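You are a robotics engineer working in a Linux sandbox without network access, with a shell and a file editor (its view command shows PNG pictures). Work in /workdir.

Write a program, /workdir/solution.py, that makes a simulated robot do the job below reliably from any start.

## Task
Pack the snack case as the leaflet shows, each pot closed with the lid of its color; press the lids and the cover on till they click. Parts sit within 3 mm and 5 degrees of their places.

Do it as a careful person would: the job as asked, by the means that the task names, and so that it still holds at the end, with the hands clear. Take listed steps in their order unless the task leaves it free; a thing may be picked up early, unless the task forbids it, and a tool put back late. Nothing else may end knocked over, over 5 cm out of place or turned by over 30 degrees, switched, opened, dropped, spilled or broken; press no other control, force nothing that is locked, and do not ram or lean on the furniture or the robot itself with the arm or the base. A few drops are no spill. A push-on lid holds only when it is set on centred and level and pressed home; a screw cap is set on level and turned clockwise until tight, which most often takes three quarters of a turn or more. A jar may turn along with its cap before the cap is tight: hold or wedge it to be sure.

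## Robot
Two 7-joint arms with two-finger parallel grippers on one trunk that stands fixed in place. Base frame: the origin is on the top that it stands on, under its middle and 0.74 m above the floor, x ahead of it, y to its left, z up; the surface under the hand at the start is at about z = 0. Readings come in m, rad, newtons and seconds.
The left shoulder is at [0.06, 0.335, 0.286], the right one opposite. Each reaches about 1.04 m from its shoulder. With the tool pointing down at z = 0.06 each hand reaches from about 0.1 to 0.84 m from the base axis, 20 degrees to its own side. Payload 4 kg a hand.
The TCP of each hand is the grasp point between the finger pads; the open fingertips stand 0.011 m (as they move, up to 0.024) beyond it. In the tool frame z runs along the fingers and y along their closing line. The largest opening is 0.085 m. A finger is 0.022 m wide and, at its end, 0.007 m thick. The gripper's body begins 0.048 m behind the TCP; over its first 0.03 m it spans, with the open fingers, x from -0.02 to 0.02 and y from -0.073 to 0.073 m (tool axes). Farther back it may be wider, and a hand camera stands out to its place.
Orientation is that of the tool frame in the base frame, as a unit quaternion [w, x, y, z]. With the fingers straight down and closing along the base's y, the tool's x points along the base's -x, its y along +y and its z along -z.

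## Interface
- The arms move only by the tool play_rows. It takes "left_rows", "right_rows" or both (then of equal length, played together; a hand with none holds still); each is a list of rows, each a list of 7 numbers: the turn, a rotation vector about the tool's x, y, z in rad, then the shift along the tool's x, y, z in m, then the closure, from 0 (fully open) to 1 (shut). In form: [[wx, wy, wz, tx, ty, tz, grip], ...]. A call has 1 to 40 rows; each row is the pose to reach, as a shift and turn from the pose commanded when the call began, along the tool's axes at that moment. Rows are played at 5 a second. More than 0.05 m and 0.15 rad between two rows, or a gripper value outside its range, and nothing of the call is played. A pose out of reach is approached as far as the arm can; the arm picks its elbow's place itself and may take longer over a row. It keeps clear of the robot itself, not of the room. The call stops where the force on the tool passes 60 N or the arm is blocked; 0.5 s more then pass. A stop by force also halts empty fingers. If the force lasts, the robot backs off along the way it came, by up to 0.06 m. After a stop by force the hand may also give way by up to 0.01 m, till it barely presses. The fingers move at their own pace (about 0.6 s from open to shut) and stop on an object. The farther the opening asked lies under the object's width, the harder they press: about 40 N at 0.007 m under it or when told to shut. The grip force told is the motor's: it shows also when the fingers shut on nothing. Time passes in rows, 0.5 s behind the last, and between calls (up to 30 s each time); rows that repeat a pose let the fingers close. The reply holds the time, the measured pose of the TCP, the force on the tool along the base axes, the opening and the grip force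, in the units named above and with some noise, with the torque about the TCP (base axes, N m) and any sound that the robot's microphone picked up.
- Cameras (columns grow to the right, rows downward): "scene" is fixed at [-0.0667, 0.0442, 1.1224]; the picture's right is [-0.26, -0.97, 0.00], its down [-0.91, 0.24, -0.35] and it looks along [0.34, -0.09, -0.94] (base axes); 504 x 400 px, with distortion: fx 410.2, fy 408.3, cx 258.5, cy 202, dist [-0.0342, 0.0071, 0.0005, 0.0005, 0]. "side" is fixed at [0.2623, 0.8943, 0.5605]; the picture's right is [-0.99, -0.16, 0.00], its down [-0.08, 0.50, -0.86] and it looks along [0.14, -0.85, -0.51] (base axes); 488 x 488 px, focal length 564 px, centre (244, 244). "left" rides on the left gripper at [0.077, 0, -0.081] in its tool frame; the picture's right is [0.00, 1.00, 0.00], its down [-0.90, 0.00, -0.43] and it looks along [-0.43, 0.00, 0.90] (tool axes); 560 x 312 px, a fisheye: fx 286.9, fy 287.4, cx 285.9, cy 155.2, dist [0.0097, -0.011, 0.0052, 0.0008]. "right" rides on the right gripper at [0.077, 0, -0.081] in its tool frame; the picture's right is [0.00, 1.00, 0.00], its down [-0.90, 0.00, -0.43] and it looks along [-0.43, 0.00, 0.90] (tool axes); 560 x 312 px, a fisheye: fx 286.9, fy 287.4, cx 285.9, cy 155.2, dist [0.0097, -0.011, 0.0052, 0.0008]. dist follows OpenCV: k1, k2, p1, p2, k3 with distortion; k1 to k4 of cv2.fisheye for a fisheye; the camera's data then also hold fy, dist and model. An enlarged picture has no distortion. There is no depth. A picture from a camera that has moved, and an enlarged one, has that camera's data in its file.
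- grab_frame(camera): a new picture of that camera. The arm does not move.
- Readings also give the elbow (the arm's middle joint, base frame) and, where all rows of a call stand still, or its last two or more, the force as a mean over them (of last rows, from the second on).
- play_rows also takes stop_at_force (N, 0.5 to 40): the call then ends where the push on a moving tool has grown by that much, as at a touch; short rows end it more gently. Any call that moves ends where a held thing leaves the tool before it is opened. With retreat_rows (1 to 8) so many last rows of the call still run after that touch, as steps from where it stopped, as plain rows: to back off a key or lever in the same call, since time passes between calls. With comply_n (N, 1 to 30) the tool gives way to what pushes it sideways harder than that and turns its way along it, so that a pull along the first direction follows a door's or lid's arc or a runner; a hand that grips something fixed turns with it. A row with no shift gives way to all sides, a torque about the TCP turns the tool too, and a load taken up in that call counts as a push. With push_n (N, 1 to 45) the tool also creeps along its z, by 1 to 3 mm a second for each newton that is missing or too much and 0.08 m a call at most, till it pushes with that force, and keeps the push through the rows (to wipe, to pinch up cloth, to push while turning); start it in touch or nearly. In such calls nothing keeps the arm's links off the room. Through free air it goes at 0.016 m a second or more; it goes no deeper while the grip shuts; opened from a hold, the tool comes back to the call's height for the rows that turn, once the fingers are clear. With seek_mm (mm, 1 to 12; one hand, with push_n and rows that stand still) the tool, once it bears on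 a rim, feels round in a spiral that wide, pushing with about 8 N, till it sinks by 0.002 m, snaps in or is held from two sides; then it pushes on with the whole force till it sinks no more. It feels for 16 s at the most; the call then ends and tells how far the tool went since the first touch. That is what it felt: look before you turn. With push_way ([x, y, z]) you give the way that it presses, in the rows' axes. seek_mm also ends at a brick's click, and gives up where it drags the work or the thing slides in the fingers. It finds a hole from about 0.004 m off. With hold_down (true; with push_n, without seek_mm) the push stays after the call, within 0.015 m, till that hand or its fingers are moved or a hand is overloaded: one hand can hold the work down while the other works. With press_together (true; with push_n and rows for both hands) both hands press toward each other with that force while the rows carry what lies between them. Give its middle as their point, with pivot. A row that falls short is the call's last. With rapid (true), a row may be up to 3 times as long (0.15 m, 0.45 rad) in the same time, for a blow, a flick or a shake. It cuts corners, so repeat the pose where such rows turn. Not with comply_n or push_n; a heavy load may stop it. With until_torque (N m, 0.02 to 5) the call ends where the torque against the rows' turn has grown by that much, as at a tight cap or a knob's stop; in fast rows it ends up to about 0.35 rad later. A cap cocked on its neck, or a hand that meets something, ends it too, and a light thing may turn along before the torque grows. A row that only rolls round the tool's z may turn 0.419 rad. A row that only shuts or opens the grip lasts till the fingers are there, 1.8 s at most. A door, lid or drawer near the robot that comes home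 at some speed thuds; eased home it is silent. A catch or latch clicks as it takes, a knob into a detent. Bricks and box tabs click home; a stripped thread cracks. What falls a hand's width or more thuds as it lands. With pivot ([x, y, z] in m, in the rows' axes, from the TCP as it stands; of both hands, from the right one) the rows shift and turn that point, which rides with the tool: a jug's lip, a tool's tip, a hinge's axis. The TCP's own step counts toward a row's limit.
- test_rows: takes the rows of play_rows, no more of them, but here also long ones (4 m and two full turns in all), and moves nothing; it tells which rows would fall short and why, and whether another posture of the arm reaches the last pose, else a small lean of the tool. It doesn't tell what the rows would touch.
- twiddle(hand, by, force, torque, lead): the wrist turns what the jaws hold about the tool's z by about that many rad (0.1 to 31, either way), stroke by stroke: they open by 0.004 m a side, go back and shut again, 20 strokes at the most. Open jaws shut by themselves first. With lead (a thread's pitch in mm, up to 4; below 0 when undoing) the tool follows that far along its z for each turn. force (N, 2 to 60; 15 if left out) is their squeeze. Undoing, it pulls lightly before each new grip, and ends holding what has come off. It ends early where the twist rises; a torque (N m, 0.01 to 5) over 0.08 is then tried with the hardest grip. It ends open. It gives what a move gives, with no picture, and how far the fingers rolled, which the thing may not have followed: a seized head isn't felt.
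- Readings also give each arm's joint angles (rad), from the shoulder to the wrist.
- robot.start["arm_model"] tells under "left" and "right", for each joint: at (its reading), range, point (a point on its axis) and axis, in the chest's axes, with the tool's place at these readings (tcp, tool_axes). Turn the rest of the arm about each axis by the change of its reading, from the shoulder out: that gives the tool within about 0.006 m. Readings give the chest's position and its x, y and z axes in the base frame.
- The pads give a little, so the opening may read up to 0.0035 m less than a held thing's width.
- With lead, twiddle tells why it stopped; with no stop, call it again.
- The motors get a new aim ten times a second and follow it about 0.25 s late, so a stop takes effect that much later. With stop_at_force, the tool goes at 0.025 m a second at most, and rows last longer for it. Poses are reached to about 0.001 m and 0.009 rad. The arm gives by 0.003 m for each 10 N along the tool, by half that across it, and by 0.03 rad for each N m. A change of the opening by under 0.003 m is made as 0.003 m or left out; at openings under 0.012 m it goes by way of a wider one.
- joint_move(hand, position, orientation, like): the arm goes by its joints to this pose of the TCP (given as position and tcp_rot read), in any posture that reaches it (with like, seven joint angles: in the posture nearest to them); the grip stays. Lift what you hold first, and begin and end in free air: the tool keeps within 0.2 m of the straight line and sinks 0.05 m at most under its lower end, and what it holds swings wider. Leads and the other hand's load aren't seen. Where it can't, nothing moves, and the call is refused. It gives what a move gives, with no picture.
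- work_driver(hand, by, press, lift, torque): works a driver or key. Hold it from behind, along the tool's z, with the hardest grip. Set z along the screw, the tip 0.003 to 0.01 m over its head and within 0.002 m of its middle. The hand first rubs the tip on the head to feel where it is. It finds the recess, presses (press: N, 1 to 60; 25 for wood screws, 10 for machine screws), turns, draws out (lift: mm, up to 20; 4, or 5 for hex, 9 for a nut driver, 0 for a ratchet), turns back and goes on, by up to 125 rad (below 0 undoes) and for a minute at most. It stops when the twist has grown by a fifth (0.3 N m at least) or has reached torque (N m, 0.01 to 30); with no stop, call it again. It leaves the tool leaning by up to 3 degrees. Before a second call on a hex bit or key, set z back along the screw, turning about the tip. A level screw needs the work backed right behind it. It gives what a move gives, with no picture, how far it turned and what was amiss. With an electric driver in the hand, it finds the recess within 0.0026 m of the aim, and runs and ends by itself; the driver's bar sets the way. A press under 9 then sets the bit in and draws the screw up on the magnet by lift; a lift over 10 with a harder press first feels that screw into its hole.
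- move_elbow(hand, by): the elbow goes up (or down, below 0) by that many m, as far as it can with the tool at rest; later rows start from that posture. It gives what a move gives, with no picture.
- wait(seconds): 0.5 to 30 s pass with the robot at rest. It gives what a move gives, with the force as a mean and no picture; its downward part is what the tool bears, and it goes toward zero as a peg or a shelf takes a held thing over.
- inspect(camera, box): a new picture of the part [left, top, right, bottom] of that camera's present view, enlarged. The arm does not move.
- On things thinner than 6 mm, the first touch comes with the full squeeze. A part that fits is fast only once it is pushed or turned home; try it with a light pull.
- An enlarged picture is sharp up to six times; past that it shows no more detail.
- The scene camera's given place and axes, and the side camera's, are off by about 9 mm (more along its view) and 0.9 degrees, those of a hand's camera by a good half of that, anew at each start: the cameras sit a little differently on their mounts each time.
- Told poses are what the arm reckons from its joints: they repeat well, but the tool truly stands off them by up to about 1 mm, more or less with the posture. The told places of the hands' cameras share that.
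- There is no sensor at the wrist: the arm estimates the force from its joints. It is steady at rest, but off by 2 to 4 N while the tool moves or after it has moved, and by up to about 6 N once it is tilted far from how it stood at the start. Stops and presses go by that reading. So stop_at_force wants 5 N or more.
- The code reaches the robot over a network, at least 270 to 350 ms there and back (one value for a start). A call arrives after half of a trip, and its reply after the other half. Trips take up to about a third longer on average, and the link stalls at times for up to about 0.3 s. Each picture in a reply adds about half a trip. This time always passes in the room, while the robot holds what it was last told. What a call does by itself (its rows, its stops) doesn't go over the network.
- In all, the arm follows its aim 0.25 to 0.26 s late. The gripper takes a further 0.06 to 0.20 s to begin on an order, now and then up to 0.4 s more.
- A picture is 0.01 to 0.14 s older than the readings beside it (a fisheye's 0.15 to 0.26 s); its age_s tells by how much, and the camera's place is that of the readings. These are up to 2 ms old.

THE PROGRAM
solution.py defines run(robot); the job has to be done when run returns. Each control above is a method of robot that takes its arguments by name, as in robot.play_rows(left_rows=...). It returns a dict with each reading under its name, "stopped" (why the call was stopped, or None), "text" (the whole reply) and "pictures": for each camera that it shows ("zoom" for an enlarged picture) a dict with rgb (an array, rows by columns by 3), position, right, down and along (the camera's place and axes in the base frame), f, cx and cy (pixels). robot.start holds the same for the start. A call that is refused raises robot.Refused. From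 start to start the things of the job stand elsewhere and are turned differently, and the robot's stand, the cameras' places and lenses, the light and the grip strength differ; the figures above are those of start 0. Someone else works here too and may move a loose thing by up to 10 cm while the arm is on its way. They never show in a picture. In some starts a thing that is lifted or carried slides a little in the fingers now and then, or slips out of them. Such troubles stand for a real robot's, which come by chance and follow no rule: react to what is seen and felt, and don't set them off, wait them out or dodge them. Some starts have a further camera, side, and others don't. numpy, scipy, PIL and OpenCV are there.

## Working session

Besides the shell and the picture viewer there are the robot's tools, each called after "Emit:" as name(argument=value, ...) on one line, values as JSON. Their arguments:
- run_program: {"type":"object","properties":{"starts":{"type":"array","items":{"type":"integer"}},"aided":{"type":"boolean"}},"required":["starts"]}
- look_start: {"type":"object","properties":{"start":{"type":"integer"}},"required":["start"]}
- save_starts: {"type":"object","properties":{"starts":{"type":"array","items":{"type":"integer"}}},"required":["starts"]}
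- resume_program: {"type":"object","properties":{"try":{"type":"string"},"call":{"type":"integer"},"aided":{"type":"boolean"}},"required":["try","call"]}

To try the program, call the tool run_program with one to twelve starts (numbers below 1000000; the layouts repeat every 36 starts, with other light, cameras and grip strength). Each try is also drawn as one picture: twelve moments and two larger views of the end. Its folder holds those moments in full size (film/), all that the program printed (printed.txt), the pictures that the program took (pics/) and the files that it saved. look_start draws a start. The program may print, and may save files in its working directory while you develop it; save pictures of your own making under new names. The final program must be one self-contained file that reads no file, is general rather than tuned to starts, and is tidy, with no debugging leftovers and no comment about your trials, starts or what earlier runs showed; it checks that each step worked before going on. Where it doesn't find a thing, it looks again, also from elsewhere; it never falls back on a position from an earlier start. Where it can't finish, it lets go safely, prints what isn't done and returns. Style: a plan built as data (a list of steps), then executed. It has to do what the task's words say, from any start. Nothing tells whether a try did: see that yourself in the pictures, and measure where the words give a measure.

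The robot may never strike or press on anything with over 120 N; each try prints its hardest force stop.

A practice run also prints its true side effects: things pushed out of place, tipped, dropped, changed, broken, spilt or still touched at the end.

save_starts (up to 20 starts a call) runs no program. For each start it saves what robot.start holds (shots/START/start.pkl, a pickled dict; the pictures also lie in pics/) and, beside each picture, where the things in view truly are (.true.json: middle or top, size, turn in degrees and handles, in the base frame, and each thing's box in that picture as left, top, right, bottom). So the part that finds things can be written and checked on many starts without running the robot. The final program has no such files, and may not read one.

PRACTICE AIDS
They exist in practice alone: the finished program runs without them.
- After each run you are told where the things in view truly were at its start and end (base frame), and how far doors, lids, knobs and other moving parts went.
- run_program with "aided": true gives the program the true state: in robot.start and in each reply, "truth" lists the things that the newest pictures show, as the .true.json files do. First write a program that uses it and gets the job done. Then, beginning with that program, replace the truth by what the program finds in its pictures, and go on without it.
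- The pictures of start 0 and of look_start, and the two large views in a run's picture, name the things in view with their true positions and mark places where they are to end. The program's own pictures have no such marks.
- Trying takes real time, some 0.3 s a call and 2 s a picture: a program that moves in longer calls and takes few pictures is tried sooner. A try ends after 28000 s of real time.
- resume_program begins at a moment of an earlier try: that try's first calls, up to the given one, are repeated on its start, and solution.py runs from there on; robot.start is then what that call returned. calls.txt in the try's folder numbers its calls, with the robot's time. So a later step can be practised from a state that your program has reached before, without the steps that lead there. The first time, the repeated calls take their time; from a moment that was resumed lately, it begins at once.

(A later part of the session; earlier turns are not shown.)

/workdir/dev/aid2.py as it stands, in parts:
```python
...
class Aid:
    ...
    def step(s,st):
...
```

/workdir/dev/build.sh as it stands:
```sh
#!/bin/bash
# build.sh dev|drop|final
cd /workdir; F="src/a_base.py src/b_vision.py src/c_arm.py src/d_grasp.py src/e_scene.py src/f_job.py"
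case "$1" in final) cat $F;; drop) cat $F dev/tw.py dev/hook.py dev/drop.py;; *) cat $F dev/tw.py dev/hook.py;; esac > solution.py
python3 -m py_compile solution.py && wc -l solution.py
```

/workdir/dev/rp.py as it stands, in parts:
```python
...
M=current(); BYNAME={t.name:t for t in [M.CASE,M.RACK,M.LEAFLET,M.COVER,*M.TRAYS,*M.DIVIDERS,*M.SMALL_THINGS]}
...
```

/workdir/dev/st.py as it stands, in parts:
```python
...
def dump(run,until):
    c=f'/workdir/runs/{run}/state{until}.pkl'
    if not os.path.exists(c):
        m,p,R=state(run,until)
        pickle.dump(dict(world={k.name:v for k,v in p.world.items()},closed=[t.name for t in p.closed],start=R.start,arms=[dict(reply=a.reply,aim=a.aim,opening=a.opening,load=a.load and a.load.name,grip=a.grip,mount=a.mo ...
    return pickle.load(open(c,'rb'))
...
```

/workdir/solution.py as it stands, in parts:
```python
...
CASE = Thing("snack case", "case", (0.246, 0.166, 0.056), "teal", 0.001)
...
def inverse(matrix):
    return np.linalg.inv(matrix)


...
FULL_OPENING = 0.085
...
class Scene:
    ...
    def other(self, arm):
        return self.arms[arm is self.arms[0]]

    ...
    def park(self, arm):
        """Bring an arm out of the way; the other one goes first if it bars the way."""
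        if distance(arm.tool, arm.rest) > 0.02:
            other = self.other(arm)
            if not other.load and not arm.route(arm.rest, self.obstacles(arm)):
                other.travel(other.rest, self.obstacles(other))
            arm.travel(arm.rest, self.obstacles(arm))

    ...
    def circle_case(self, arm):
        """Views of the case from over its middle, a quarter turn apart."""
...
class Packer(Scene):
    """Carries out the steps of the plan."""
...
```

Emit:
run_program(starts=[134,135,136,137,138,139,140,141,142,143,144,145])

```text
start 134: the program ran to its end; ended at 908 s after 481 calls; force stops 0; side effects: none; picture: runs/051_start134/film.png
truly, at the start (base frame, m): snack case middle [0.355, 0.01, 0.028], turned -90.0 degrees; long divider middle [0.304, -0.287, 0.03], turned -88.0 degrees; short divider middle [0.264, -0.288, 0.03], turned -88.0 degrees; short divider middle [0.224, -0.29, 0.03], turned -88.0 degrees; red dip pot middle [0.345, 0.305, 0.023], turned -90.0 degrees; yellow dip pot middle [0.429, 0.261, 0.023], turned 47.0 degrees; blue dip pot middle [0.42, 0.356, 0.023], turned -1.0 degrees; raisin box middle [0.406, 0.503, 0.011], turned -70.0 degrees; mini cracker pack middle [0.563, 0.306, 0.015], turned 86.0 degrees; oat bite pack middle [0.594, 0.385, 0.01], turned -166.0 degrees; red dip pot lid middle [0.326, 0.396, 0.011], turned 146.0 degrees; yellow dip pot lid middle [0.186, 0.028, 0.006], turned -28.0 degrees; blue dip pot lid middle [0.081, 0.2, 0.006], turned -46.0 degrees; snack case cover middle [0.413, -0.283, 0.02], turned -88.0 degrees; white tray middle [0.345, 0.305, 0.006], turned -90.0 degrees; leaflet middle [0.637, 0.001, 0.133], turned -89.0 degrees
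truly, at the end (base frame, m): snack case middle [0.355, 0.012, 0.028], turned -89.0 degrees; long divider middle [0.355, 0.012, 0.027], turned -89.0 degrees; short divider middle [0.356, -0.028, 0.027], turned 1.0 degrees; short divider middle [0.354, 0.052, 0.027], turned 1.0 degrees; red dip pot middle [0.394, 0.094, 0.024], turned -59.0 degrees; yellow dip pot middle [0.315, 0.013, 0.024], turned 3.0 degrees; blue dip pot middle [0.397, -0.066, 0.024], turned -107.0 degrees; raisin box middle [0.312, 0.093, 0.017], turned -89.0 degrees; mini cracker pack middle [0.396, 0.012, 0.021], turned -90.0 degrees; oat bite pack middle [0.314, -0.067, 0.016], turned -89.0 degrees; red dip pot lid middle [0.394, 0.094, 0.041], turned -146.0 degrees; yellow dip pot lid middle [0.315, 0.013, 0.041], turned -58.0 degrees; blue dip pot lid middle [0.397, -0.066, 0.041], turned 45.0 degrees; snack case cover middle [0.355, 0.012, 0.063], turned -89.0 degrees; white tray middle [0.349, -0.286, 0.012], turned -88.0 degrees
red pot: it has slipped out
red pot: the red pot is not where it was

start 135: the program ran to its end; ended at 794 s after 432 calls; force stops 0; side effects: none; picture: runs/051_start135/film.png
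truly, at the start (base frame, m): snack case middle [0.35, -0.095, 0.028], turned -93.0 degrees; long divider middle [0.297, -0.391, 0.03], turned -87.0 degrees; short divider middle [0.257, -0.393, 0.03], turned -87.0 degrees; short divider middle [0.217, -0.395, 0.03], turned -87.0 degrees; red dip pot middle [0.36, 0.195, 0.023], turned -89.0 degrees; yellow dip pot middle [0.487, -0.027, 0.018], turned 15.0 degrees; blue dip pot middle [0.387, 0.284, 0.023], turned -8.0 degrees; raisin box middle [0.157, 0.006, 0.011], turned -101.0 degrees; mini cracker pack middle [0.31, 0.117, 0.02], turned 101.0 degrees; oat bite pack middle [0.522, 0.317, 0.01], turned -75.0 degrees; red dip pot lid middle [0.052, 0.131, 0.006], turned 166.0 degrees; yellow dip pot lid middle [0.167, 0.102, 0.006], turned -158.0 degrees; blue dip pot lid middle [0.191, -0.127, 0.006], turned 107.0 degrees; snack case cover middle [0.405, -0.385, 0.02], turned -87.0 degrees; white tray middle [0.36, 0.195, 0.006], turned -89.0 degrees; leaflet middle [0.637, -0.072, 0.133], turned -91.0 degrees
truly, at the end (base frame, m): snack case middle [0.351, -0.096, 0.028], turned -93.0 degrees; long divider middle [0.351, -0.096, 0.027], turned -93.0 degrees; short divider middle [0.353, -0.056, 0.027], turned -3.0 degrees; short divider middle [0.349, -0.136, 0.027], turned 177.0 degrees; red dip pot middle [0.395, -0.017, 0.024], turned -109.0 degrees; yellow dip pot middle [0.31, -0.094, 0.024], turned -138.0 degrees; blue dip pot middle [0.387, -0.177, 0.024], turned -130.0 degrees; raisin box middle [0.315, -0.014, 0.017], turned -93.0 degrees; mini cracker pack middle [0.392, -0.098, 0.021], turned -93.0 degrees; oat bite pack middle [0.305, -0.174, 0.016], turned -93.0 degrees; red dip pot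 lid middle [0.395, -0.017, 0.041], turned -62.0 degrees; yellow dip pot lid middle [0.31, -0.094, 0.041], turned -131.0 degrees; blue dip pot lid middle [0.387, -0.177, 0.041], turned 135.0 degrees; snack case cover middle [0.351, -0.096, 0.063], turned -93.0 degrees; white tray middle [0.342, -0.388, 0.012], turned -87.0 degrees

start 136: the program ran to its end; ended at 894 s after 496 calls; force stops 0; side effects: none; picture: runs/051_start136/film.png
truly, at the start (base frame, m): snack case middle [0.303, -0.139, 0.028], turned -89.0 degrees; long divider middle [0.245, -0.459, 0.03], turned -86.0 degrees; short divider middle [0.205, -0.462, 0.03], turned -86.0 degrees; short divider middle [0.165, -0.465, 0.03], turned -86.0 degrees; red dip pot middle [0.295, 0.155, 0.023], turned -90.0 degrees; yellow dip pot middle [0.208, 0.141, 0.023], turned -175.0 degrees; blue dip pot middle [0.295, 0.24, 0.023], turned -90.0 degrees; raisin box middle [0.441, -0.207, 0.011], turned -96.0 degrees; mini cracker pack middle [0.204, 0.349, 0.015], turned -118.0 degrees; oat bite pack middle [0.085, 0.114, 0.01], turned 159.0 degrees; red dip pot lid middle [0.21, 0.24, 0.011], turned 90.0 degrees; yellow dip pot lid middle [0.376, 0.266, 0.011], turned 94.0 degrees; blue dip pot lid middle [0.135, -0.105, 0.006], turned 138.0 degrees; snack case cover middle [0.353, -0.451, 0.02], turned -86.0 degrees; leaflet middle [0.592, -0.127, 0.133], turned -91.0 degrees; white tray middle [0.295, 0.155, 0.006], turned -90.0 degrees
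truly, at the end (base frame, m): snack case middle [0.303, -0.139, 0.028], turned -89.0 degrees; long divider middle [0.302, -0.139, 0.027], turned 91.0 degrees; short divider middle [0.303, -0.178, 0.027], turned 1.0 degrees; short divider middle [0.302, -0.098, 0.027], turned 1.0 degrees; red dip pot middle [0.34, -0.057, 0.024], turned -89.0 degrees; yellow dip pot middle [0.261, -0.139, 0.024], turned 156.0 degrees; blue dip pot middle [0.346, -0.217, 0.024], turned -160.0 degrees; raisin box middle [0.261, -0.059, 0.017], turned -88.0 degrees; mini cracker pack middle [0.342, -0.136, 0.021], turned -88.0 degrees; oat bite pack middle [0.264, -0.22, 0.016], turned -88.0 degrees; red dip pot lid middle [0.34, -0.057, 0.041], turned -178.0 degrees; yellow dip pot lid middle [0.261, -0.139, 0.041], turned 51.0 degrees; blue dip pot lid middle [0.346, -0.217, 0.041], turned 49.0 degrees; snack case cover middle [0.303, -0.139, 0.063], turned -89.0 degrees; white tray middle [0.29, -0.455, 0.012], turned -86.0 degrees
red pot: the red pot is not where it was

start 137: the program ran to its end; ended at 799 s after 444 calls; force stops 0; side effects: none; picture: runs/051_start137/film.png
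truly, at the start (base frame, m): snack case middle [0.355, -0.09, 0.028], turned -90.0 degrees; long divider middle [0.305, -0.38, 0.03], turned -88.0 degrees; short divider middle [0.265, -0.381, 0.03], turned -88.0 degrees; short divider middle [0.225, -0.383, 0.03], turned -88.0 degrees; red dip pot middle [0.348, 0.198, 0.023], turned -89.0 degrees; yellow dip pot middle [0.488, -0.008, 0.018], turned 66.0 degrees; blue dip pot middle [0.302, 0.107, 0.023], turned -172.0 degrees; raisin box middle [0.376, 0.103, 0.016], turned 16.0 degrees; mini cracker pack middle [0.285, 0.429, 0.015], turned -114.0 degrees; oat bite pack middle [0.484, 0.407, 0.01], turned -15.0 degrees; red dip pot lid middle [0.282, 0.208, 0.011], turned -86.0 degrees; yellow dip pot lid middle [0.074, 0.159, 0.006], turned 118.0 degrees; blue dip pot lid middle [0.201, -0.087, 0.006], turned -164.0 degrees; snack case cover middle [0.414, -0.375, 0.02], turned -88.0 degrees; leaflet middle [0.635, -0.09, 0.133], turned -90.0 degrees; white tray middle [0.348, 0.198, 0.006], turned -89.0 degrees
truly, at the end (base frame, m): snack case middle [0.355, -0.09, 0.028], turned -90.0 degrees; long divider middle [0.356, -0.09, 0.027], turned -90.0 degrees; short divider middle [0.356, -0.131, 0.027], turned -180.0 degrees; short divider middle [0.356, -0.05, 0.027], turned -180.0 degrees; red dip pot middle [0.394, -0.01, 0.024], turned -14.0 degrees; yellow dip pot middle [0.314, -0.09, 0.024], turned 50.0 degrees; blue dip pot middle [0.398, -0.172, 0.024], turned -172.0 degrees; raisin box middle [0.315, -0.01, 0.017], turned -89.0 degrees; mini cracker pack middle [0.397, -0.09, 0.021], turned -90.0 degrees; oat bite pack middle [0.314, -0.171, 0.016], turned -90.0 degrees; red dip pot lid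 middle [0.394, -0.01, 0.041], turned -116.0 degrees; yellow dip pot lid middle [0.314, -0.09, 0.041], turned 163.0 degrees; blue dip pot lid middle [0.398, -0.172, 0.041], turned -120.0 degrees; snack case cover middle [0.355, -0.09, 0.063], turned -90.0 degrees; white tray middle [0.35, -0.378, 0.012], turned -88.0 degrees

start 138: the program ran to its end; ended at 795 s after 446 calls; force stops 0; side effects: none; picture: runs/051_start138/film.png
truly, at the start (base frame, m): snack case middle [0.369, -0.085, 0.028], turned -84.0 degrees; long divider middle [0.301, -0.39, 0.03], turned -89.0 degrees; short divider middle [0.261, -0.391, 0.03], turned -89.0 degrees; short divider middle [0.221, -0.391, 0.03], turned -89.0 degrees; red dip pot middle [0.345, 0.205, 0.023], turned -90.0 degrees; yellow dip pot middle [0.06, 0.189, 0.018], turned 22.0 degrees; blue dip pot middle [0.251, 0.401, 0.018], turned 99.0 degrees; raisin box middle [0.505, 0.044, 0.011], turned -91.0 degrees; mini cracker pack middle [0.44, 0.164, 0.02], turned 132.0 degrees; oat bite pack middle [0.577, 0.271, 0.01], turned 113.0 degrees; red dip pot lid middle [0.377, 0.44, 0.006], turned -27.0 degrees; yellow dip pot lid middle [0.372, 0.298, 0.011], turned -52.0 degrees; blue dip pot lid middle [0.215, -0.066, 0.006], turned 113.0 degrees; snack case cover middle [0.41, -0.389, 0.02], turned -89.0 degrees; white tray middle [0.345, 0.205, 0.006], turned -90.0 degrees; leaflet middle [0.637, -0.051, 0.133], turned -90.0 degrees
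truly, at the end (base frame, m): snack case middle [0.369, -0.085, 0.028], turned -84.0 degrees; long divider middle [0.37, -0.085, 0.027], turned -84.0 degrees; short divider middle [0.366, -0.045, 0.027], turned -174.0 degrees; short divider middle [0.373, -0.126, 0.027], turned 6.0 degrees; red dip pot middle [0.402, -0.001, 0.024], turned -114.0 degrees; yellow dip pot middle [0.329, -0.089, 0.024], turned 133.0 degrees; blue dip pot middle [0.417, -0.161, 0.024], turned -14.0 degrees; raisin box middle [0.322, -0.008, 0.017], turned -84.0 degrees; mini cracker pack middle [0.409, -0.081, 0.021], turned -84.0 degrees; oat bite pack middle [0.336, -0.169, 0.016], turned -85.0 degrees; red dip pot lid middle [0.402, -0.001, 0.041], turned -117.0 degrees; yellow dip pot lid middle [0.329, -0.089, 0.041], turned 74.0 degrees; blue dip pot lid middle [0.417, -0.161, 0.041], turned 73.0 degrees; snack case cover middle [0.369, -0.085, 0.063], turned -84.0 degrees; white tray middle [0.346, -0.39, 0.012], turned -89.0 degrees

start 139: the program ran to its end; ended at 863 s after 448 calls; force stops 0; side effects: none; picture: runs/051_start139/film.png
truly, at the start (base frame, m): snack case middle [0.295, -0.044, 0.028], turned -90.0 degrees; long divider middle [0.247, -0.35, 0.03], turned -88.0 degrees; short divider middle [0.207, -0.352, 0.03], turned -88.0 degrees; short divider middle [0.167, -0.354, 0.03], turned -88.0 degrees; red dip pot middle [0.295, 0.255, 0.023], turned -90.0 degrees; yellow dip pot middle [0.394, 0.259, 0.023], turned -49.0 degrees; blue dip pot middle [0.283, 0.335, 0.023], turned -145.0 degrees; raisin box middle [0.442, 0.038, 0.011], turned -56.0 degrees; mini cracker pack middle [0.51, 0.293, 0.015], turned -132.0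 degrees; oat bite pack middle [0.039, 0.109, 0.01], turned 107.0 degrees; red dip pot lid middle [0.359, 0.483, 0.006], turned -97.0 degrees; yellow dip pot lid middle [0.139, -0.102, 0.006], turned 128.0 degrees; blue dip pot lid middle [0.155, 0.002, 0.006], turned 54.0 degrees; snack case cover middle [0.356, -0.346, 0.02], turned -88.0 degrees; leaflet middle [0.585, -0.04, 0.133], turned -90.0 degrees; white tray middle [0.295, 0.255, 0.006], turned -90.0 degrees
truly, at the end (base frame, m): snack case middle [0.295, -0.043, 0.028], turned -90.0 degrees; long divider middle [0.295, -0.043, 0.027], turned -90.0 degrees; short divider middle [0.295, -0.003, 0.027], turned 0.0 degrees; short divider middle [0.295, -0.083, 0.027], turned 0.0 degrees; red dip pot middle [0.334, 0.037, 0.024], turned -43.0 degrees; yellow dip pot middle [0.255, -0.044, 0.024], turned -59.0 degrees; blue dip pot middle [0.337, -0.123, 0.024], turned 125.0 degrees; raisin box middle [0.255, 0.038, 0.017], turned -90.0 degrees; mini cracker pack middle [0.336, -0.044, 0.021], turned -90.0 degrees; oat bite pack middle [0.253, -0.124, 0.016], turned -90.0 degrees; red dip pot lid middle [0.334, 0.037, 0.041], turned -141.0 degrees; yellow dip pot lid middle [0.255, -0.044, 0.041], turned 9.0 degrees; blue dip pot lid middle [0.337, -0.123, 0.041], turned -35.0 degrees; snack case cover middle [0.295, -0.043, 0.063], turned -90.0 degrees; white tray middle [0.292, -0.349, 0.012], turned -88.0 degrees
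yellow pot: the yellow pot is not where it was

start 140: the program ran to its end; ended at 799 s after 446 calls; force stops 0; side effects: none; picture: runs/051_start140/film.png
truly, at the start (base frame, m): snack case middle [0.328, -0.096, 0.028], turned -91.0 degrees; long divider middle [0.305, -0.403, 0.03], turned -95.0 degrees; short divider middle [0.265, -0.4, 0.03], turned -95.0 degrees; short divider middle [0.225, -0.396, 0.03], turned -95.0 degrees; red dip pot middle [0.345, 0.205, 0.023], turned -90.0 degrees; yellow dip pot middle [0.345, 0.12, 0.023], turned -90.0 degrees; blue dip pot middle [0.096, 0.033, 0.018], turned -167.0 degrees; raisin box middle [0.504, 0.062, 0.011], turned -97.0 degrees; mini cracker pack middle [0.356, 0.406, 0.015], turned -33.0 degrees; oat bite pack middle [0.271, 0.118, 0.015], turned 136.0 degrees; red dip pot lid middle [0.567, 0.182, 0.006], turned -44.0 degrees; yellow dip pot lid middle [0.418, 0.105, 0.011], turned -136.0 degrees; blue dip pot lid middle [0.079, 0.225, 0.006], turned -78.0 degrees; snack case cover middle [0.413, -0.412, 0.02], turned -95.0 degrees; white tray middle [0.349, -0.407, 0.012], turned -95.0 degrees; white tray middle [0.345, 0.205, 0.006], turned -90.0 degrees
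truly, at the end (base frame, m): snack case middle [0.328, -0.097, 0.028], turned -92.0 degrees; long divider middle [0.328, -0.097, 0.027], turned 88.0 degrees; short divider middle [0.327, -0.137, 0.027], turned 179.0 degrees; short divider middle [0.329, -0.058, 0.027], turned -2.0 degrees; red dip pot middle [0.37, -0.017, 0.024], turned -61.0 degrees; yellow dip pot middle [0.288, -0.095, 0.024], turned -151.0 degrees; blue dip pot middle [0.366, -0.179, 0.024], turned -64.0 degrees; raisin box middle [0.289, -0.015, 0.017], turned -91.0 degrees; mini cracker pack middle [0.368, -0.099, 0.021], turned -92.0 degrees; oat bite pack middle [0.284, -0.177, 0.016], turned -91.0 degrees; red dip pot lid middle [0.37, -0.017, 0.041], turned -166.0 degrees; yellow dip pot lid middle [0.288, -0.095, 0.041], turned 87.0 degrees; blue dip pot lid middle [0.366, -0.179, 0.041], turned 176.0 degrees; snack case cover middle [0.328, -0.097, 0.063], turned -91.0 degrees; white tray middle [0.349, -0.407, 0.012], turned -95.0 degrees

start 141: the program ran to its end; ended at 1029 s after 547 calls; force stops 0; side effects: none; picture: runs/051_start141/film.png
truly, at the start (base frame, m): snack case middle [0.309, -0.037, 0.028], turned -92.0 degrees; long divider middle [0.25, -0.343, 0.03], turned -85.0 degrees; short divider middle [0.21, -0.346, 0.03], turned -85.0 degrees; short divider middle [0.17, -0.35, 0.03], turned -85.0 degrees; red dip pot middle [0.295, 0.255, 0.023], turned -90.0 degrees; yellow dip pot middle [0.295, 0.17, 0.023], turned -90.0 degrees; blue dip pot middle [0.199, 0.173, 0.023], turned 50.0 degrees; raisin box middle [0.041, 0.133, 0.011], turned -106.0 degrees; mini cracker pack middle [0.231, 0.258, 0.02], turned -174.0 degrees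; oat bite pack middle [0.376, 0.174, 0.015], turned 23.0 degrees; red dip pot lid middle [0.314, 0.352, 0.011], turned -161.0 degrees; yellow dip pot lid middle [0.164, 0.042, 0.006], turned 96.0 degrees; blue dip pot lid middle [0.134, -0.045, 0.006], turned 75.0 degrees; snack case cover middle [0.358, -0.333, 0.02], turned -85.0 degrees; leaflet middle [0.585, -0.037, 0.133], turned -89.0 degrees; white tray middle [0.295, 0.255, 0.006], turned -90.0 degrees
truly, at the end (base frame, m): snack case middle [0.309, -0.037, 0.028], turned -92.0 degrees; long divider middle [0.31, -0.037, 0.027], turned -92.0 degrees; short divider middle [0.311, 0.003, 0.027], turned -2.0 degrees; short divider middle [0.309, -0.076, 0.027], turned 178.0 degrees; red dip pot middle [0.353, 0.042, 0.024], turned -47.0 degrees; yellow dip pot middle [0.269, -0.036, 0.024], turned 14.0 degrees; blue dip pot middle [0.347, -0.118, 0.024], turned -77.0 degrees; raisin box middle [0.272, 0.045, 0.017], turned -91.0 degrees; mini cracker pack middle [0.35, -0.037, 0.021], turned -91.0 degrees; oat bite pack middle [0.266, -0.116, 0.016], turned -92.0 degrees; red dip pot lid middle [0.353, 0.042, 0.041], turned 78.0 degrees; yellow dip pot lid middle [0.269, -0.036, 0.041], turned 65.0 degrees; blue dip pot lid middle [0.347, -0.118, 0.041], turned 13.0 degrees; snack case cover middle [0.309, -0.037, 0.063], turned -92.0 degrees; white tray middle [0.294, -0.339, 0.012], turned -85.0 degrees
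second short divider: the second short divider is not where it was
second short divider: it has slipped out
second short divider: no hand could take it where it lay
second short divider: it has slipped out
blue pot: the blue pot is not where it was

start 142: the program ran to its end; ended at 830 s after 452 calls; force stops 0; side effects: none; picture: runs/051_start142/film.png
truly, at the start (base frame, m): snack case middle [0.372, 0.117, 0.028], turned -96.0 degrees; long divider middle [0.299, -0.208, 0.03], turned -83.0 degrees; short divider middle [0.259, -0.212, 0.03], turned -83.0 degrees; short divider middle [0.219, -0.217, 0.03], turned -83.0 degrees; red dip pot middle [0.345, 0.405, 0.023], turned -90.0 degrees; yellow dip pot middle [0.532, 0.576, 0.018], turned 158.0 degrees; blue dip pot middle [0.421, 0.37, 0.023], turned -115.0 degrees; raisin box middle [0.228, 0.373, 0.016], turned 90.0 degrees; mini cracker pack middle [0.314, 0.302, 0.02], turned 79.0 degrees; oat bite pack middle [0.388, 0.295, 0.015], turned -154.0 degrees; red dip pot lid middle [0.265, 0.616, 0.006], turned 47.0 degrees; yellow dip pot lid middle [0.144, 0.454, 0.006], turned 91.0 degrees; blue dip pot lid middle [0.148, 0.243, 0.006], turned 177.0 degrees; snack case cover middle [0.407, -0.195, 0.02], turned -83.0 degrees; leaflet middle [0.639, 0.124, 0.133], turned -92.0 degrees; white tray middle [0.345, 0.405, 0.006], turned -90.0 degrees
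truly, at the end (base frame, m): snack case middle [0.373, 0.117, 0.028], turned -96.0 degrees; long divider middle [0.373, 0.117, 0.027], turned -96.0 degrees; short divider middle [0.369, 0.077, 0.027], turned -6.0 degrees; short divider middle [0.378, 0.157, 0.027], turned -6.0 degrees; red dip pot middle [0.421, 0.194, 0.024], turned 54.0 degrees; yellow dip pot middle [0.334, 0.121, 0.024], turned 136.0 degrees; blue dip pot middle [0.406, 0.034, 0.024], turned 104.0 degrees; raisin box middle [0.342, 0.201, 0.017], turned -96.0 degrees; mini cracker pack middle [0.413, 0.112, 0.021], turned -96.0 degrees; oat bite pack middle [0.323, 0.04, 0.016], turned -96.0 degrees; red dip pot lid middle [0.421, 0.194, 0.041], turned -95.0 degrees; yellow dip pot lid middle [0.334, 0.121, 0.041], turned -19.0 degrees; blue dip pot lid middle [0.406, 0.034, 0.041], turned 125.0 degrees; snack case cover middle [0.373, 0.117, 0.063], turned -96.0 degrees; white tray middle [0.345, 0.405, 0.006], turned -90.0 degrees; white tray middle [0.344, -0.202, 0.012], turned -83.0 degrees
second short divider: it has slipped out

start 143: the program ran to its end; ended at 838 s after 445 calls; force stops 0; side effects: none; picture: runs/051_start143/film.png
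truly, at the start (base frame, m): snack case middle [0.355, -0.09, 0.028], turned -90.0 degrees; long divider middle [0.317, -0.375, 0.03], turned -91.0 degrees; short divider middle [0.277, -0.374, 0.03], turned -91.0 degrees; short divider middle [0.237, -0.374, 0.03], turned -91.0 degrees; red dip pot middle [0.36, 0.219, 0.023], turned -94.0 degrees; yellow dip pot middle [0.355, 0.134, 0.023], turned -94.0 degrees; blue dip pot middle [0.159, 0.158, 0.018], turned 133.0 degrees; raisin box middle [0.357, 0.288, 0.016], turned -89.0 degrees; mini cracker pack middle [0.444, 0.267, 0.02], turned -171.0 degrees; oat bite pack middle [0.493, -0.014, 0.01], turned 24.0 degrees; red dip pot lid middle [0.04, 0.149, 0.006], turned -142.0 degrees; yellow dip pot lid middle [0.277, 0.148, 0.011], turned 173.0 degrees; blue dip pot lid middle [0.202, -0.072, 0.006], turned 109.0 degrees; snack case cover middle [0.426, -0.376, 0.02], turned -91.0 degrees; leaflet middle [0.644, -0.114, 0.133], turned -89.0 degrees; white tray middle [0.36, 0.219, 0.006], turned -94.0 degrees
truly, at the end (base frame, m): snack case middle [0.356, -0.09, 0.028], turned -90.0 degrees; long divider middle [0.356, -0.09, 0.027], turned -90.0 degrees; short divider middle [0.356, -0.05, 0.027], turned 180.0 degrees; short divider middle [0.356, -0.13, 0.027], turned 180.0 degrees; red dip pot middle [0.396, -0.008, 0.024], turned -139.0 degrees; yellow dip pot middle [0.316, -0.09, 0.024], turned -49.0 degrees; blue dip pot middle [0.396, -0.169, 0.024], turned 87.0 degrees; raisin box middle [0.316, -0.009, 0.017], turned -90.0 degrees; mini cracker pack middle [0.396, -0.09, 0.021], turned -90.0 degrees; oat bite pack middle [0.316, -0.172, 0.016], turned -90.0 degrees; red dip pot lid middle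 [0.396, -0.008, 0.041], turned 174.0 degrees; yellow dip pot lid middle [0.316, -0.09, 0.041], turned 83.0 degrees; blue dip pot lid middle [0.396, -0.169, 0.041], turned -41.0 degrees; snack case cover middle [0.356, -0.09, 0.063], turned -90.0 degrees; white tray middle [0.363, -0.375, 0.012], turned -91.0 degrees
oat bite pack: the oat bite pack is not where it was

start 144: the program ran to its end; ended at 837 s after 442 calls; force stops 0; side effects: none; picture: runs/051_start144/film.png
truly, at the start (base frame, m): snack case middle [0.359, -0.089, 0.028], turned -87.0 degrees; long divider middle [0.296, -0.387, 0.03], turned -86.0 degrees; short divider middle [0.256, -0.389, 0.03], turned -86.0 degrees; short divider middle [0.216, -0.392, 0.03], turned -86.0 degrees; red dip pot middle [0.348, 0.2, 0.023], turned -90.0 degrees; yellow dip pot middle [0.265, 0.115, 0.023], turned -123.0 degrees; blue dip pot middle [0.421, 0.276, 0.023], turned -159.0 degrees; raisin box middle [0.159, 0.181, 0.011], turned -122.0 degrees; mini cracker pack middle [0.372, 0.428, 0.015], turned 18.0 degrees; oat bite pack middle [0.539, 0.4, 0.01], turned 108.0 degrees; red dip pot lid middle [0.28, 0.305, 0.011], turned 81.0 degrees; yellow dip pot lid middle [0.453, 0.2, 0.011], turned -13.0 degrees; blue dip pot lid middle [0.215, -0.169, 0.006], turned 79.0 degrees; snack case cover middle [0.404, -0.38, 0.02], turned -86.0 degrees; leaflet middle [0.635, -0.09, 0.133], turned -90.0 degrees; white tray middle [0.348, 0.2, 0.006], turned -90.0 degrees
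truly, at the end (base frame, m): snack case middle [0.359, -0.089, 0.028], turned -87.0 degrees; long divider middle [0.359, -0.089, 0.027], turned -87.0 degrees; short divider middle [0.357, -0.049, 0.027], turned 3.0 degrees; short divider middle [0.361, -0.129, 0.027], turned -177.0 degrees; red dip pot middle [0.395, -0.006, 0.024], turned -109.0 degrees; yellow dip pot middle [0.319, -0.091, 0.024], turned -105.0 degrees; blue dip pot middle [0.404, -0.167, 0.024], turned 114.0 degrees; raisin box middle [0.314, -0.01, 0.017], turned -87.0 degrees; mini cracker pack middle [0.4, -0.087, 0.021], turned -87.0 degrees; oat bite pack middle [0.322, -0.172, 0.016], turned -87.0 degrees; red dip pot lid middle [0.395, -0.006, 0.041], turned -51.0 degrees; yellow dip pot lid middle [0.319, -0.091, 0.041], turned 126.0 degrees; blue dip pot lid middle [0.404, -0.167, 0.041], turned 53.0 degrees; snack case cover middle [0.359, -0.089, 0.063], turned -87.0 degrees; white tray middle [0.34, -0.384, 0.012], turned -86.0 degrees
red pot: the red pot is not where it was

start 145: the program ran to its end; ended at 838 s after 438 calls; force stops 0; side effects: none; picture: runs/051_start145/film.png
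truly, at the start (base frame, m): snack case middle [0.361, -0.099, 0.028], turned -92.0 degrees; long divider middle [0.298, -0.404, 0.03], turned -90.0 degrees; short divider middle [0.258, -0.404, 0.03], turned -90.0 degrees; short divider middle [0.218, -0.403, 0.03], turned -90.0 degrees; red dip pot middle [0.36, 0.223, 0.023], turned -89.0 degrees; yellow dip pot middle [0.361, 0.138, 0.023], turned -89.0 degrees; blue dip pot middle [0.321, 0.299, 0.023], turned -6.0 degrees; raisin box middle [0.448, 0.194, 0.016], turned -113.0 degrees; mini cracker pack middle [0.449, 0.28, 0.02], turned 148.0 degrees; oat bite pack middle [0.171, 0.111, 0.01], turned 52.0 degrees; red dip pot lid middle [0.218, 0.032, 0.006], turned 153.0 degrees; yellow dip pot lid middle [0.269, 0.155, 0.011], turned 109.0 degrees; blue dip pot lid middle [0.225, -0.157, 0.006], turned -70.0 degrees; snack case cover middle [0.407, -0.404, 0.02], turned -90.0 degrees; leaflet middle [0.637, -0.084, 0.133], turned -88.0 degrees; white tray middle [0.343, -0.404, 0.012], turned -90.0 degrees
truly, at the end (base frame, m): snack case middle [0.362, -0.099, 0.028], turned -92.0 degrees; long divider middle [0.362, -0.099, 0.027], turned -92.0 degrees; short divider middle [0.363, -0.059, 0.027], turned -2.0 degrees; short divider middle [0.36, -0.139, 0.027], turned 178.0 degrees; red dip pot middle [0.405, -0.02, 0.024], turned -107.0 degrees; yellow dip pot middle [0.321, -0.097, 0.024], turned 73.0 degrees; blue dip pot middle [0.398, -0.182, 0.024], turned -113.0 degrees; raisin box middle [0.324, -0.016, 0.017], turned -92.0 degrees; mini cracker pack middle [0.402, -0.1, 0.021], turned -92.0 degrees; oat bite pack middle [0.316, -0.178, 0.016], turned -92.0 degrees; red dip pot lid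 middle [0.405, -0.02, 0.041], turned -105.0 degrees; yellow dip pot lid middle [0.321, -0.097, 0.041], turned -13.0 degrees; blue dip pot lid middle [0.398, -0.182, 0.041], turned -117.0 degrees; snack case cover middle [0.362, -0.099, 0.063], turned -93.0 degrees; white tray middle [0.343, -0.404, 0.012], turned -90.0 degrees
```

```bash
cd /workdir && cat > dev/ends051.txt <<'EOF'
134 355 12 -89 | 355 12 356 -28 354 52 | 394 94 315 13 397 -66 | 312 93 -89 396 12 -90 314 -67 -89
135 351 -96 -93 | 351 -96 349 -136 353 -56 | 395 -17 310 -94 387 -177 | 315 -14 -93 392 -98 -93 305 -174 -93
136 303 -139 -89 | 302 -139 303 -178 302 -98 | 340 -57 261 -139 346 -217 | 261 -59 -88 342 -136 -88 264 -220 -88
137 355 -90 -90 | 356 -90 356 -131 356 -50 | 394 -10 314 -90 398 -172 | 315 -10 -89 397 -90 -90 314 -171 -90
138 369 -85 -84 | 370 -85 373 -126 366 -45 | 402 -1 329 -89 417 -161 | 322 -8 -84 409 -81 -84 336 -169 -85
139 295 -43 -90 | 295 -43 295 -83 295 -3 | 334 37 255 -44 337 -123 | 255 38 -90 336 -44 -90 253 -124 -90
140 328 -97 -91.5 | 328 -97 327 -137 329 -58 | 370 -17 288 -95 366 -179 | 289 -15 -91 368 -99 -92 284 -177 -91
141 309 -37 -92 | 310 -37 309 -76 311 3 | 353 42 269 -36 347 -118 | 272 45 -91 350 -37 -91 266 -116 -92
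142 373 117 -96 | 373 117 369 77 378 157 | 421 194 334 121 406 34 | 342 201 -96 413 112 -96 323 40 -96
143 356 -90 -90 | 356 -90 356 -130 356 -50 | 396 -8 316 -90 396 -169 | 316 -9 -90 396 -90 -90 316 -172 -90
144 359 -89 -87 | 359 -89 361 -129 357 -49 | 395 -6 319 -91 404 -167 | 314 -10 -87 400 -87 -87 322 -172 -87
145 362 -99 -92.4 | 362 -99 360 -139 363 -59 | 405 -20 321 -97 398 -182 | 324 -16 -92 402 -100 -92 316 -178 -92
EOF
cat > dev/ends.py <<'EOF'
import sys,numpy as np,math
C,R=80.4,40.4; S=dict(long=(0,0),s1=(40,0),s2=(-40,0),red=(-C,R),yel=(0,-R),blue=(C,R),rais=(-C,-R),crac=(0,R),oat=(C,-R)); A=[]
for l in open(sys.argv[1]):
    a,b,c,d=[list(map(float,p.split())) for p in l.split('|')]; y=math.radians(a[3]); M=np.array([[math.cos(y),math.sin(y)],[-math.sin(y),math.cos(y)]])
    P=np.array(b+c+d[0:2]+d[3:5]+d[6:8]).reshape(-1,2); E=(P-a[1:3])@M.T-np.array(list(S.values())); A.append(E)
    print(int(a[0]),' '.join(f"{k} {np.hypot(*e):.1f}" for k,e in zip(S,E)),'turn',max(abs(np.array(d[2::3])-a[3])))
A=np.array(A); print('mean',dict(zip(S,np.round(A.mean(0),1).tolist()))); print('sd',dict(zip(S,np.round(A.std(0),1).tolist())))
EOF
python3 dev/ends.py dev/ends051.txt; cat dev/fin.py
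```

```text
134 long 0.0 s1 0.3 s2 0.3 red 0.9 yel 1.7 blue 1.7 rais 1.8 crac 0.9 oat 2.9 turn 1.0
135 long 0.0 s1 0.1 s2 0.1 red 1.0 yel 0.7 blue 1.4 rais 0.4 crac 0.7 oat 1.5 turn 0.0
136 long 1.0 s1 1.2 s2 1.1 red 2.2 yel 1.8 blue 2.1 rais 0.4 crac 2.7 oat 0.1 turn 1.0
137 long 1.0 s1 1.4 s2 1.0 red 1.5 yel 0.6 blue 3.1 rais 0.6 crac 1.6 oat 0.8 turn 1.0
138 long 1.0 s1 1.2 s2 1.2 red 1.2 yel 0.3 blue 0.6 rais 2.0 crac 0.3 oat 1.2 turn 1.0
139 long 0.0 s1 0.0 s2 0.0 red 1.5 yel 1.1 blue 1.6 rais 0.7 crac 1.2 oat 1.7 turn 0.0
140 long 0.0 s1 0.0 s2 1.0 red 0.8 yel 1.0 blue 0.6 rais 0.9 crac 1.0 oat 1.7 turn 0.5
141 long 1.0 s1 1.7 s2 0.6 red 0.8 yel 0.6 blue 0.9 rais 0.6 crac 1.5 oat 0.2 turn 1.0
142 long 0.0 s1 0.3 s2 0.8 red 1.4 yel 1.2 blue 1.7 rais 0.8 crac 0.8 oat 1.9 turn 0.0
143 long 0.0 s1 0.0 s2 0.0 red 1.6 yel 0.4 blue 1.5 rais 0.7 crac 0.4 oat 1.6 turn 0.0
144 long 0.0 s1 0.1 s2 0.1 red 0.6 yel 0.4 blue 0.5 rais 0.9 crac 0.7 oat 1.0 turn 0.0
145 long 0.0 s1 0.3 s2 0.7 red 0.8 yel 0.7 blue 1.4 rais 1.4 crac 0.8 oat 2.3 turn 0.4000000000000057
mean {'long': [0.0, 0.2], 's1': [0.0, 0.1], 's2': [-0.0, 0.2], 'red': [-0.5, -0.5], 'yel': [-0.2, 0.0], 'blue': [-0.4, 0.4], 'rais': [-0.5, 0.1], 'crac': [-0.1, 0.2], 'oat': [0.3, -1.0]}
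sd {'long': [0.0, 0.6], 's1': [0.6, 0.5], 's2': [0.4, 0.5], 'red': [0.6, 0.9], 'yel': [0.7, 0.7], 'blue': [1.1, 1.0], 'rais': [0.5, 0.8], 'crac': [1.0, 0.7], 'oat': [0.9, 0.8]}
"""fin.py RUNS: true end errors in the case frame, averaged over all pictures after the last change."""
from rp import *
def final(d):
    L=pickle.load(open(d+'/rec.pkl','rb')); last={}
    for n,k,r in L:
        if isinstance(r,dict):
            T=r.get('truth') or []; c=[o for o in T if o['name']=='snack case']
            if c:
                C=M.true_pose(c[0],M.CASE)
                for o in T:
                    th=M.TRUE_NAMES.get(o['name'])
                    if th and th.kind in('pot','lid','pack','cover'): last[th]=(M.inverse(C)@M.true_pose(o,th),o['tilt'])
    return last
if __name__=='__main__':
    E=[]
    for d in sorted(sum((glob.glob('/workdir/runs/'+a) for a in sys.argv[1:]),[])):
        last=final(d); out=''
        for st in M.PLAN[3:]:
            if st.thing not in last: out+=' ?'; continue
            w,tilt=last[st.thing]; seat=np.array(st.seat)+([s.seat for s in M.PLAN if s.thing is st.support] or [np.zeros(3)])[0]
            e=1000*(w[:3,3]-seat); y=0 if M.is_round(st.thing) else abs(np.degrees(M.wrap(M.yaw_of(w),np.pi)))
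            if st.thing.kind=='lid': out+=' L' if abs(e[2])<1.1 and np.hypot(*e[:2])<5 else ' --'
            elif np.linalg.norm(e)<6 and tilt<4: out+=f" {np.hypot(*e[:2]):.1f}"+(f"/{y:.0f}" if y>2 else '')+('^' if e[2]>1.1 else ''); E.append(e[:2])
            else: out+=' --'
        print(os.path.basename(d),out)
    print('mean',np.mean(E,0),'sd',np.std(E,0).round(2).tolist())
```

View /workdir/runs/051_start137/film.png

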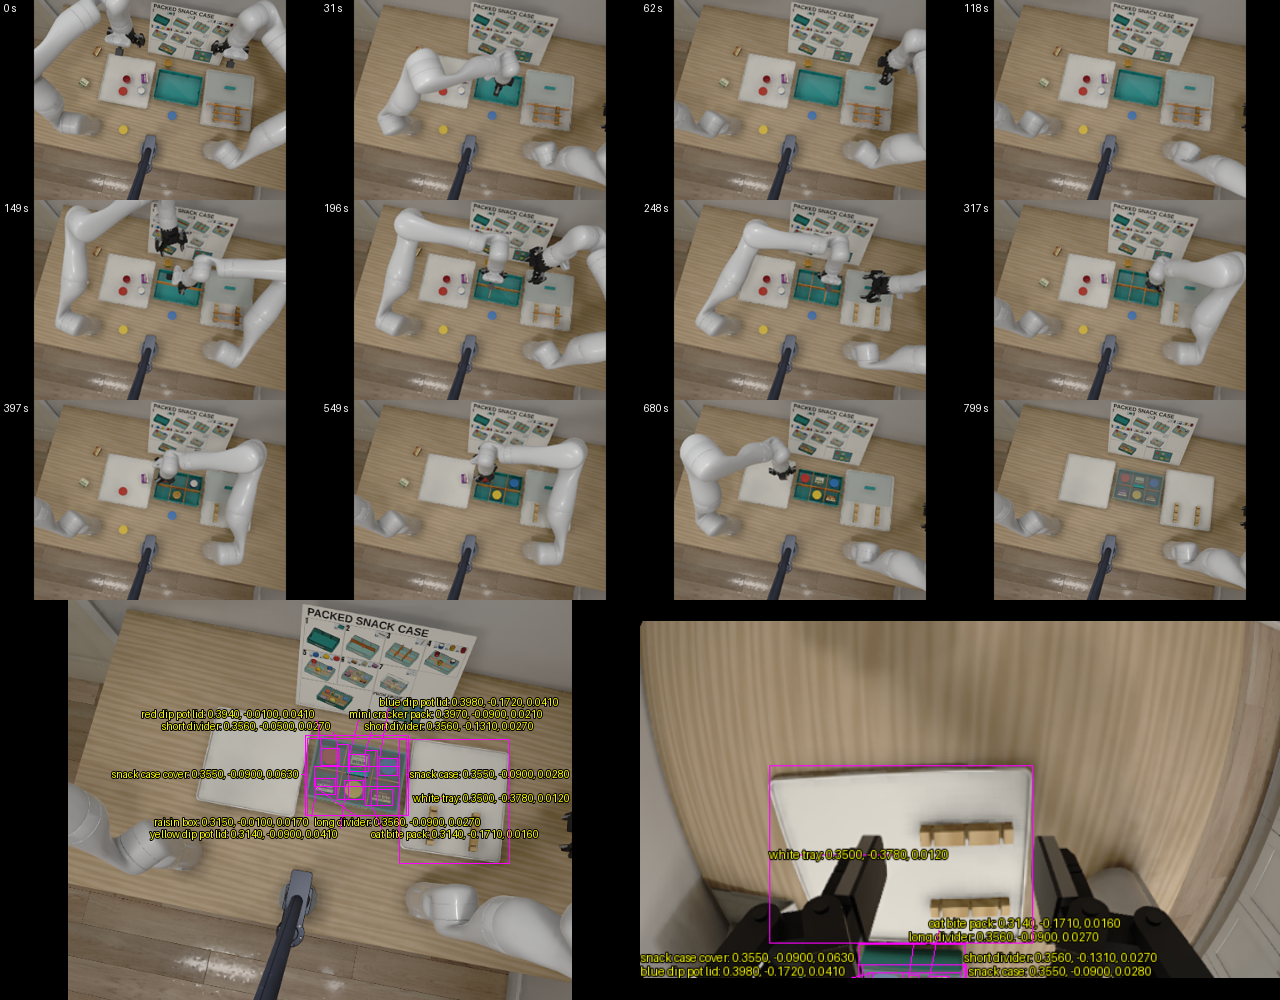

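```bash
cd /workdir && cat > dev/scan.py <<'EOF'


# ======== test: extra views of the packed case ========
_review=Packer.review; NOTES=[]
def _note(tag):
    f=getattr(Packer,tag)
    def g(s,arm,step,*a,**k):
        r=f(s,arm,step,*a,**k)
        w=s.world.get(step.thing); w=arm.held if w is None and arm.load else w
        NOTES.append((tag,step.thing.name,arm.hand,arm.tool,None if w is None else inverse(s.world[CASE])@w,s.world[CASE],REC.T,REC.n))
        return r
    setattr(Packer,tag,g)
_note('check'); _note('has_settled')
def _scan(s,steps):
    out=dict(world={k.name:v for k,v in s.world.items()},notes=NOTES,views=[])
    for arm in s.arms:
        s.park(s.other(arm)); arm.opening=FULL_OPENING
        for v in s.circle_case(arm):
            d=dict(vars(v)); d['rgb']=np.float16(d['rgb']); out['views'].append((arm.hand,d,REC.T))
    pickle.dump(out,open('scan.pkl','wb'))
    _review(s,steps)
Packer.review=_scan
EOF
dev/build.sh dev && cat dev/scan.py >> solution.py && python3 -m py_compile solution.py
```

```text
2301 solution.py
```

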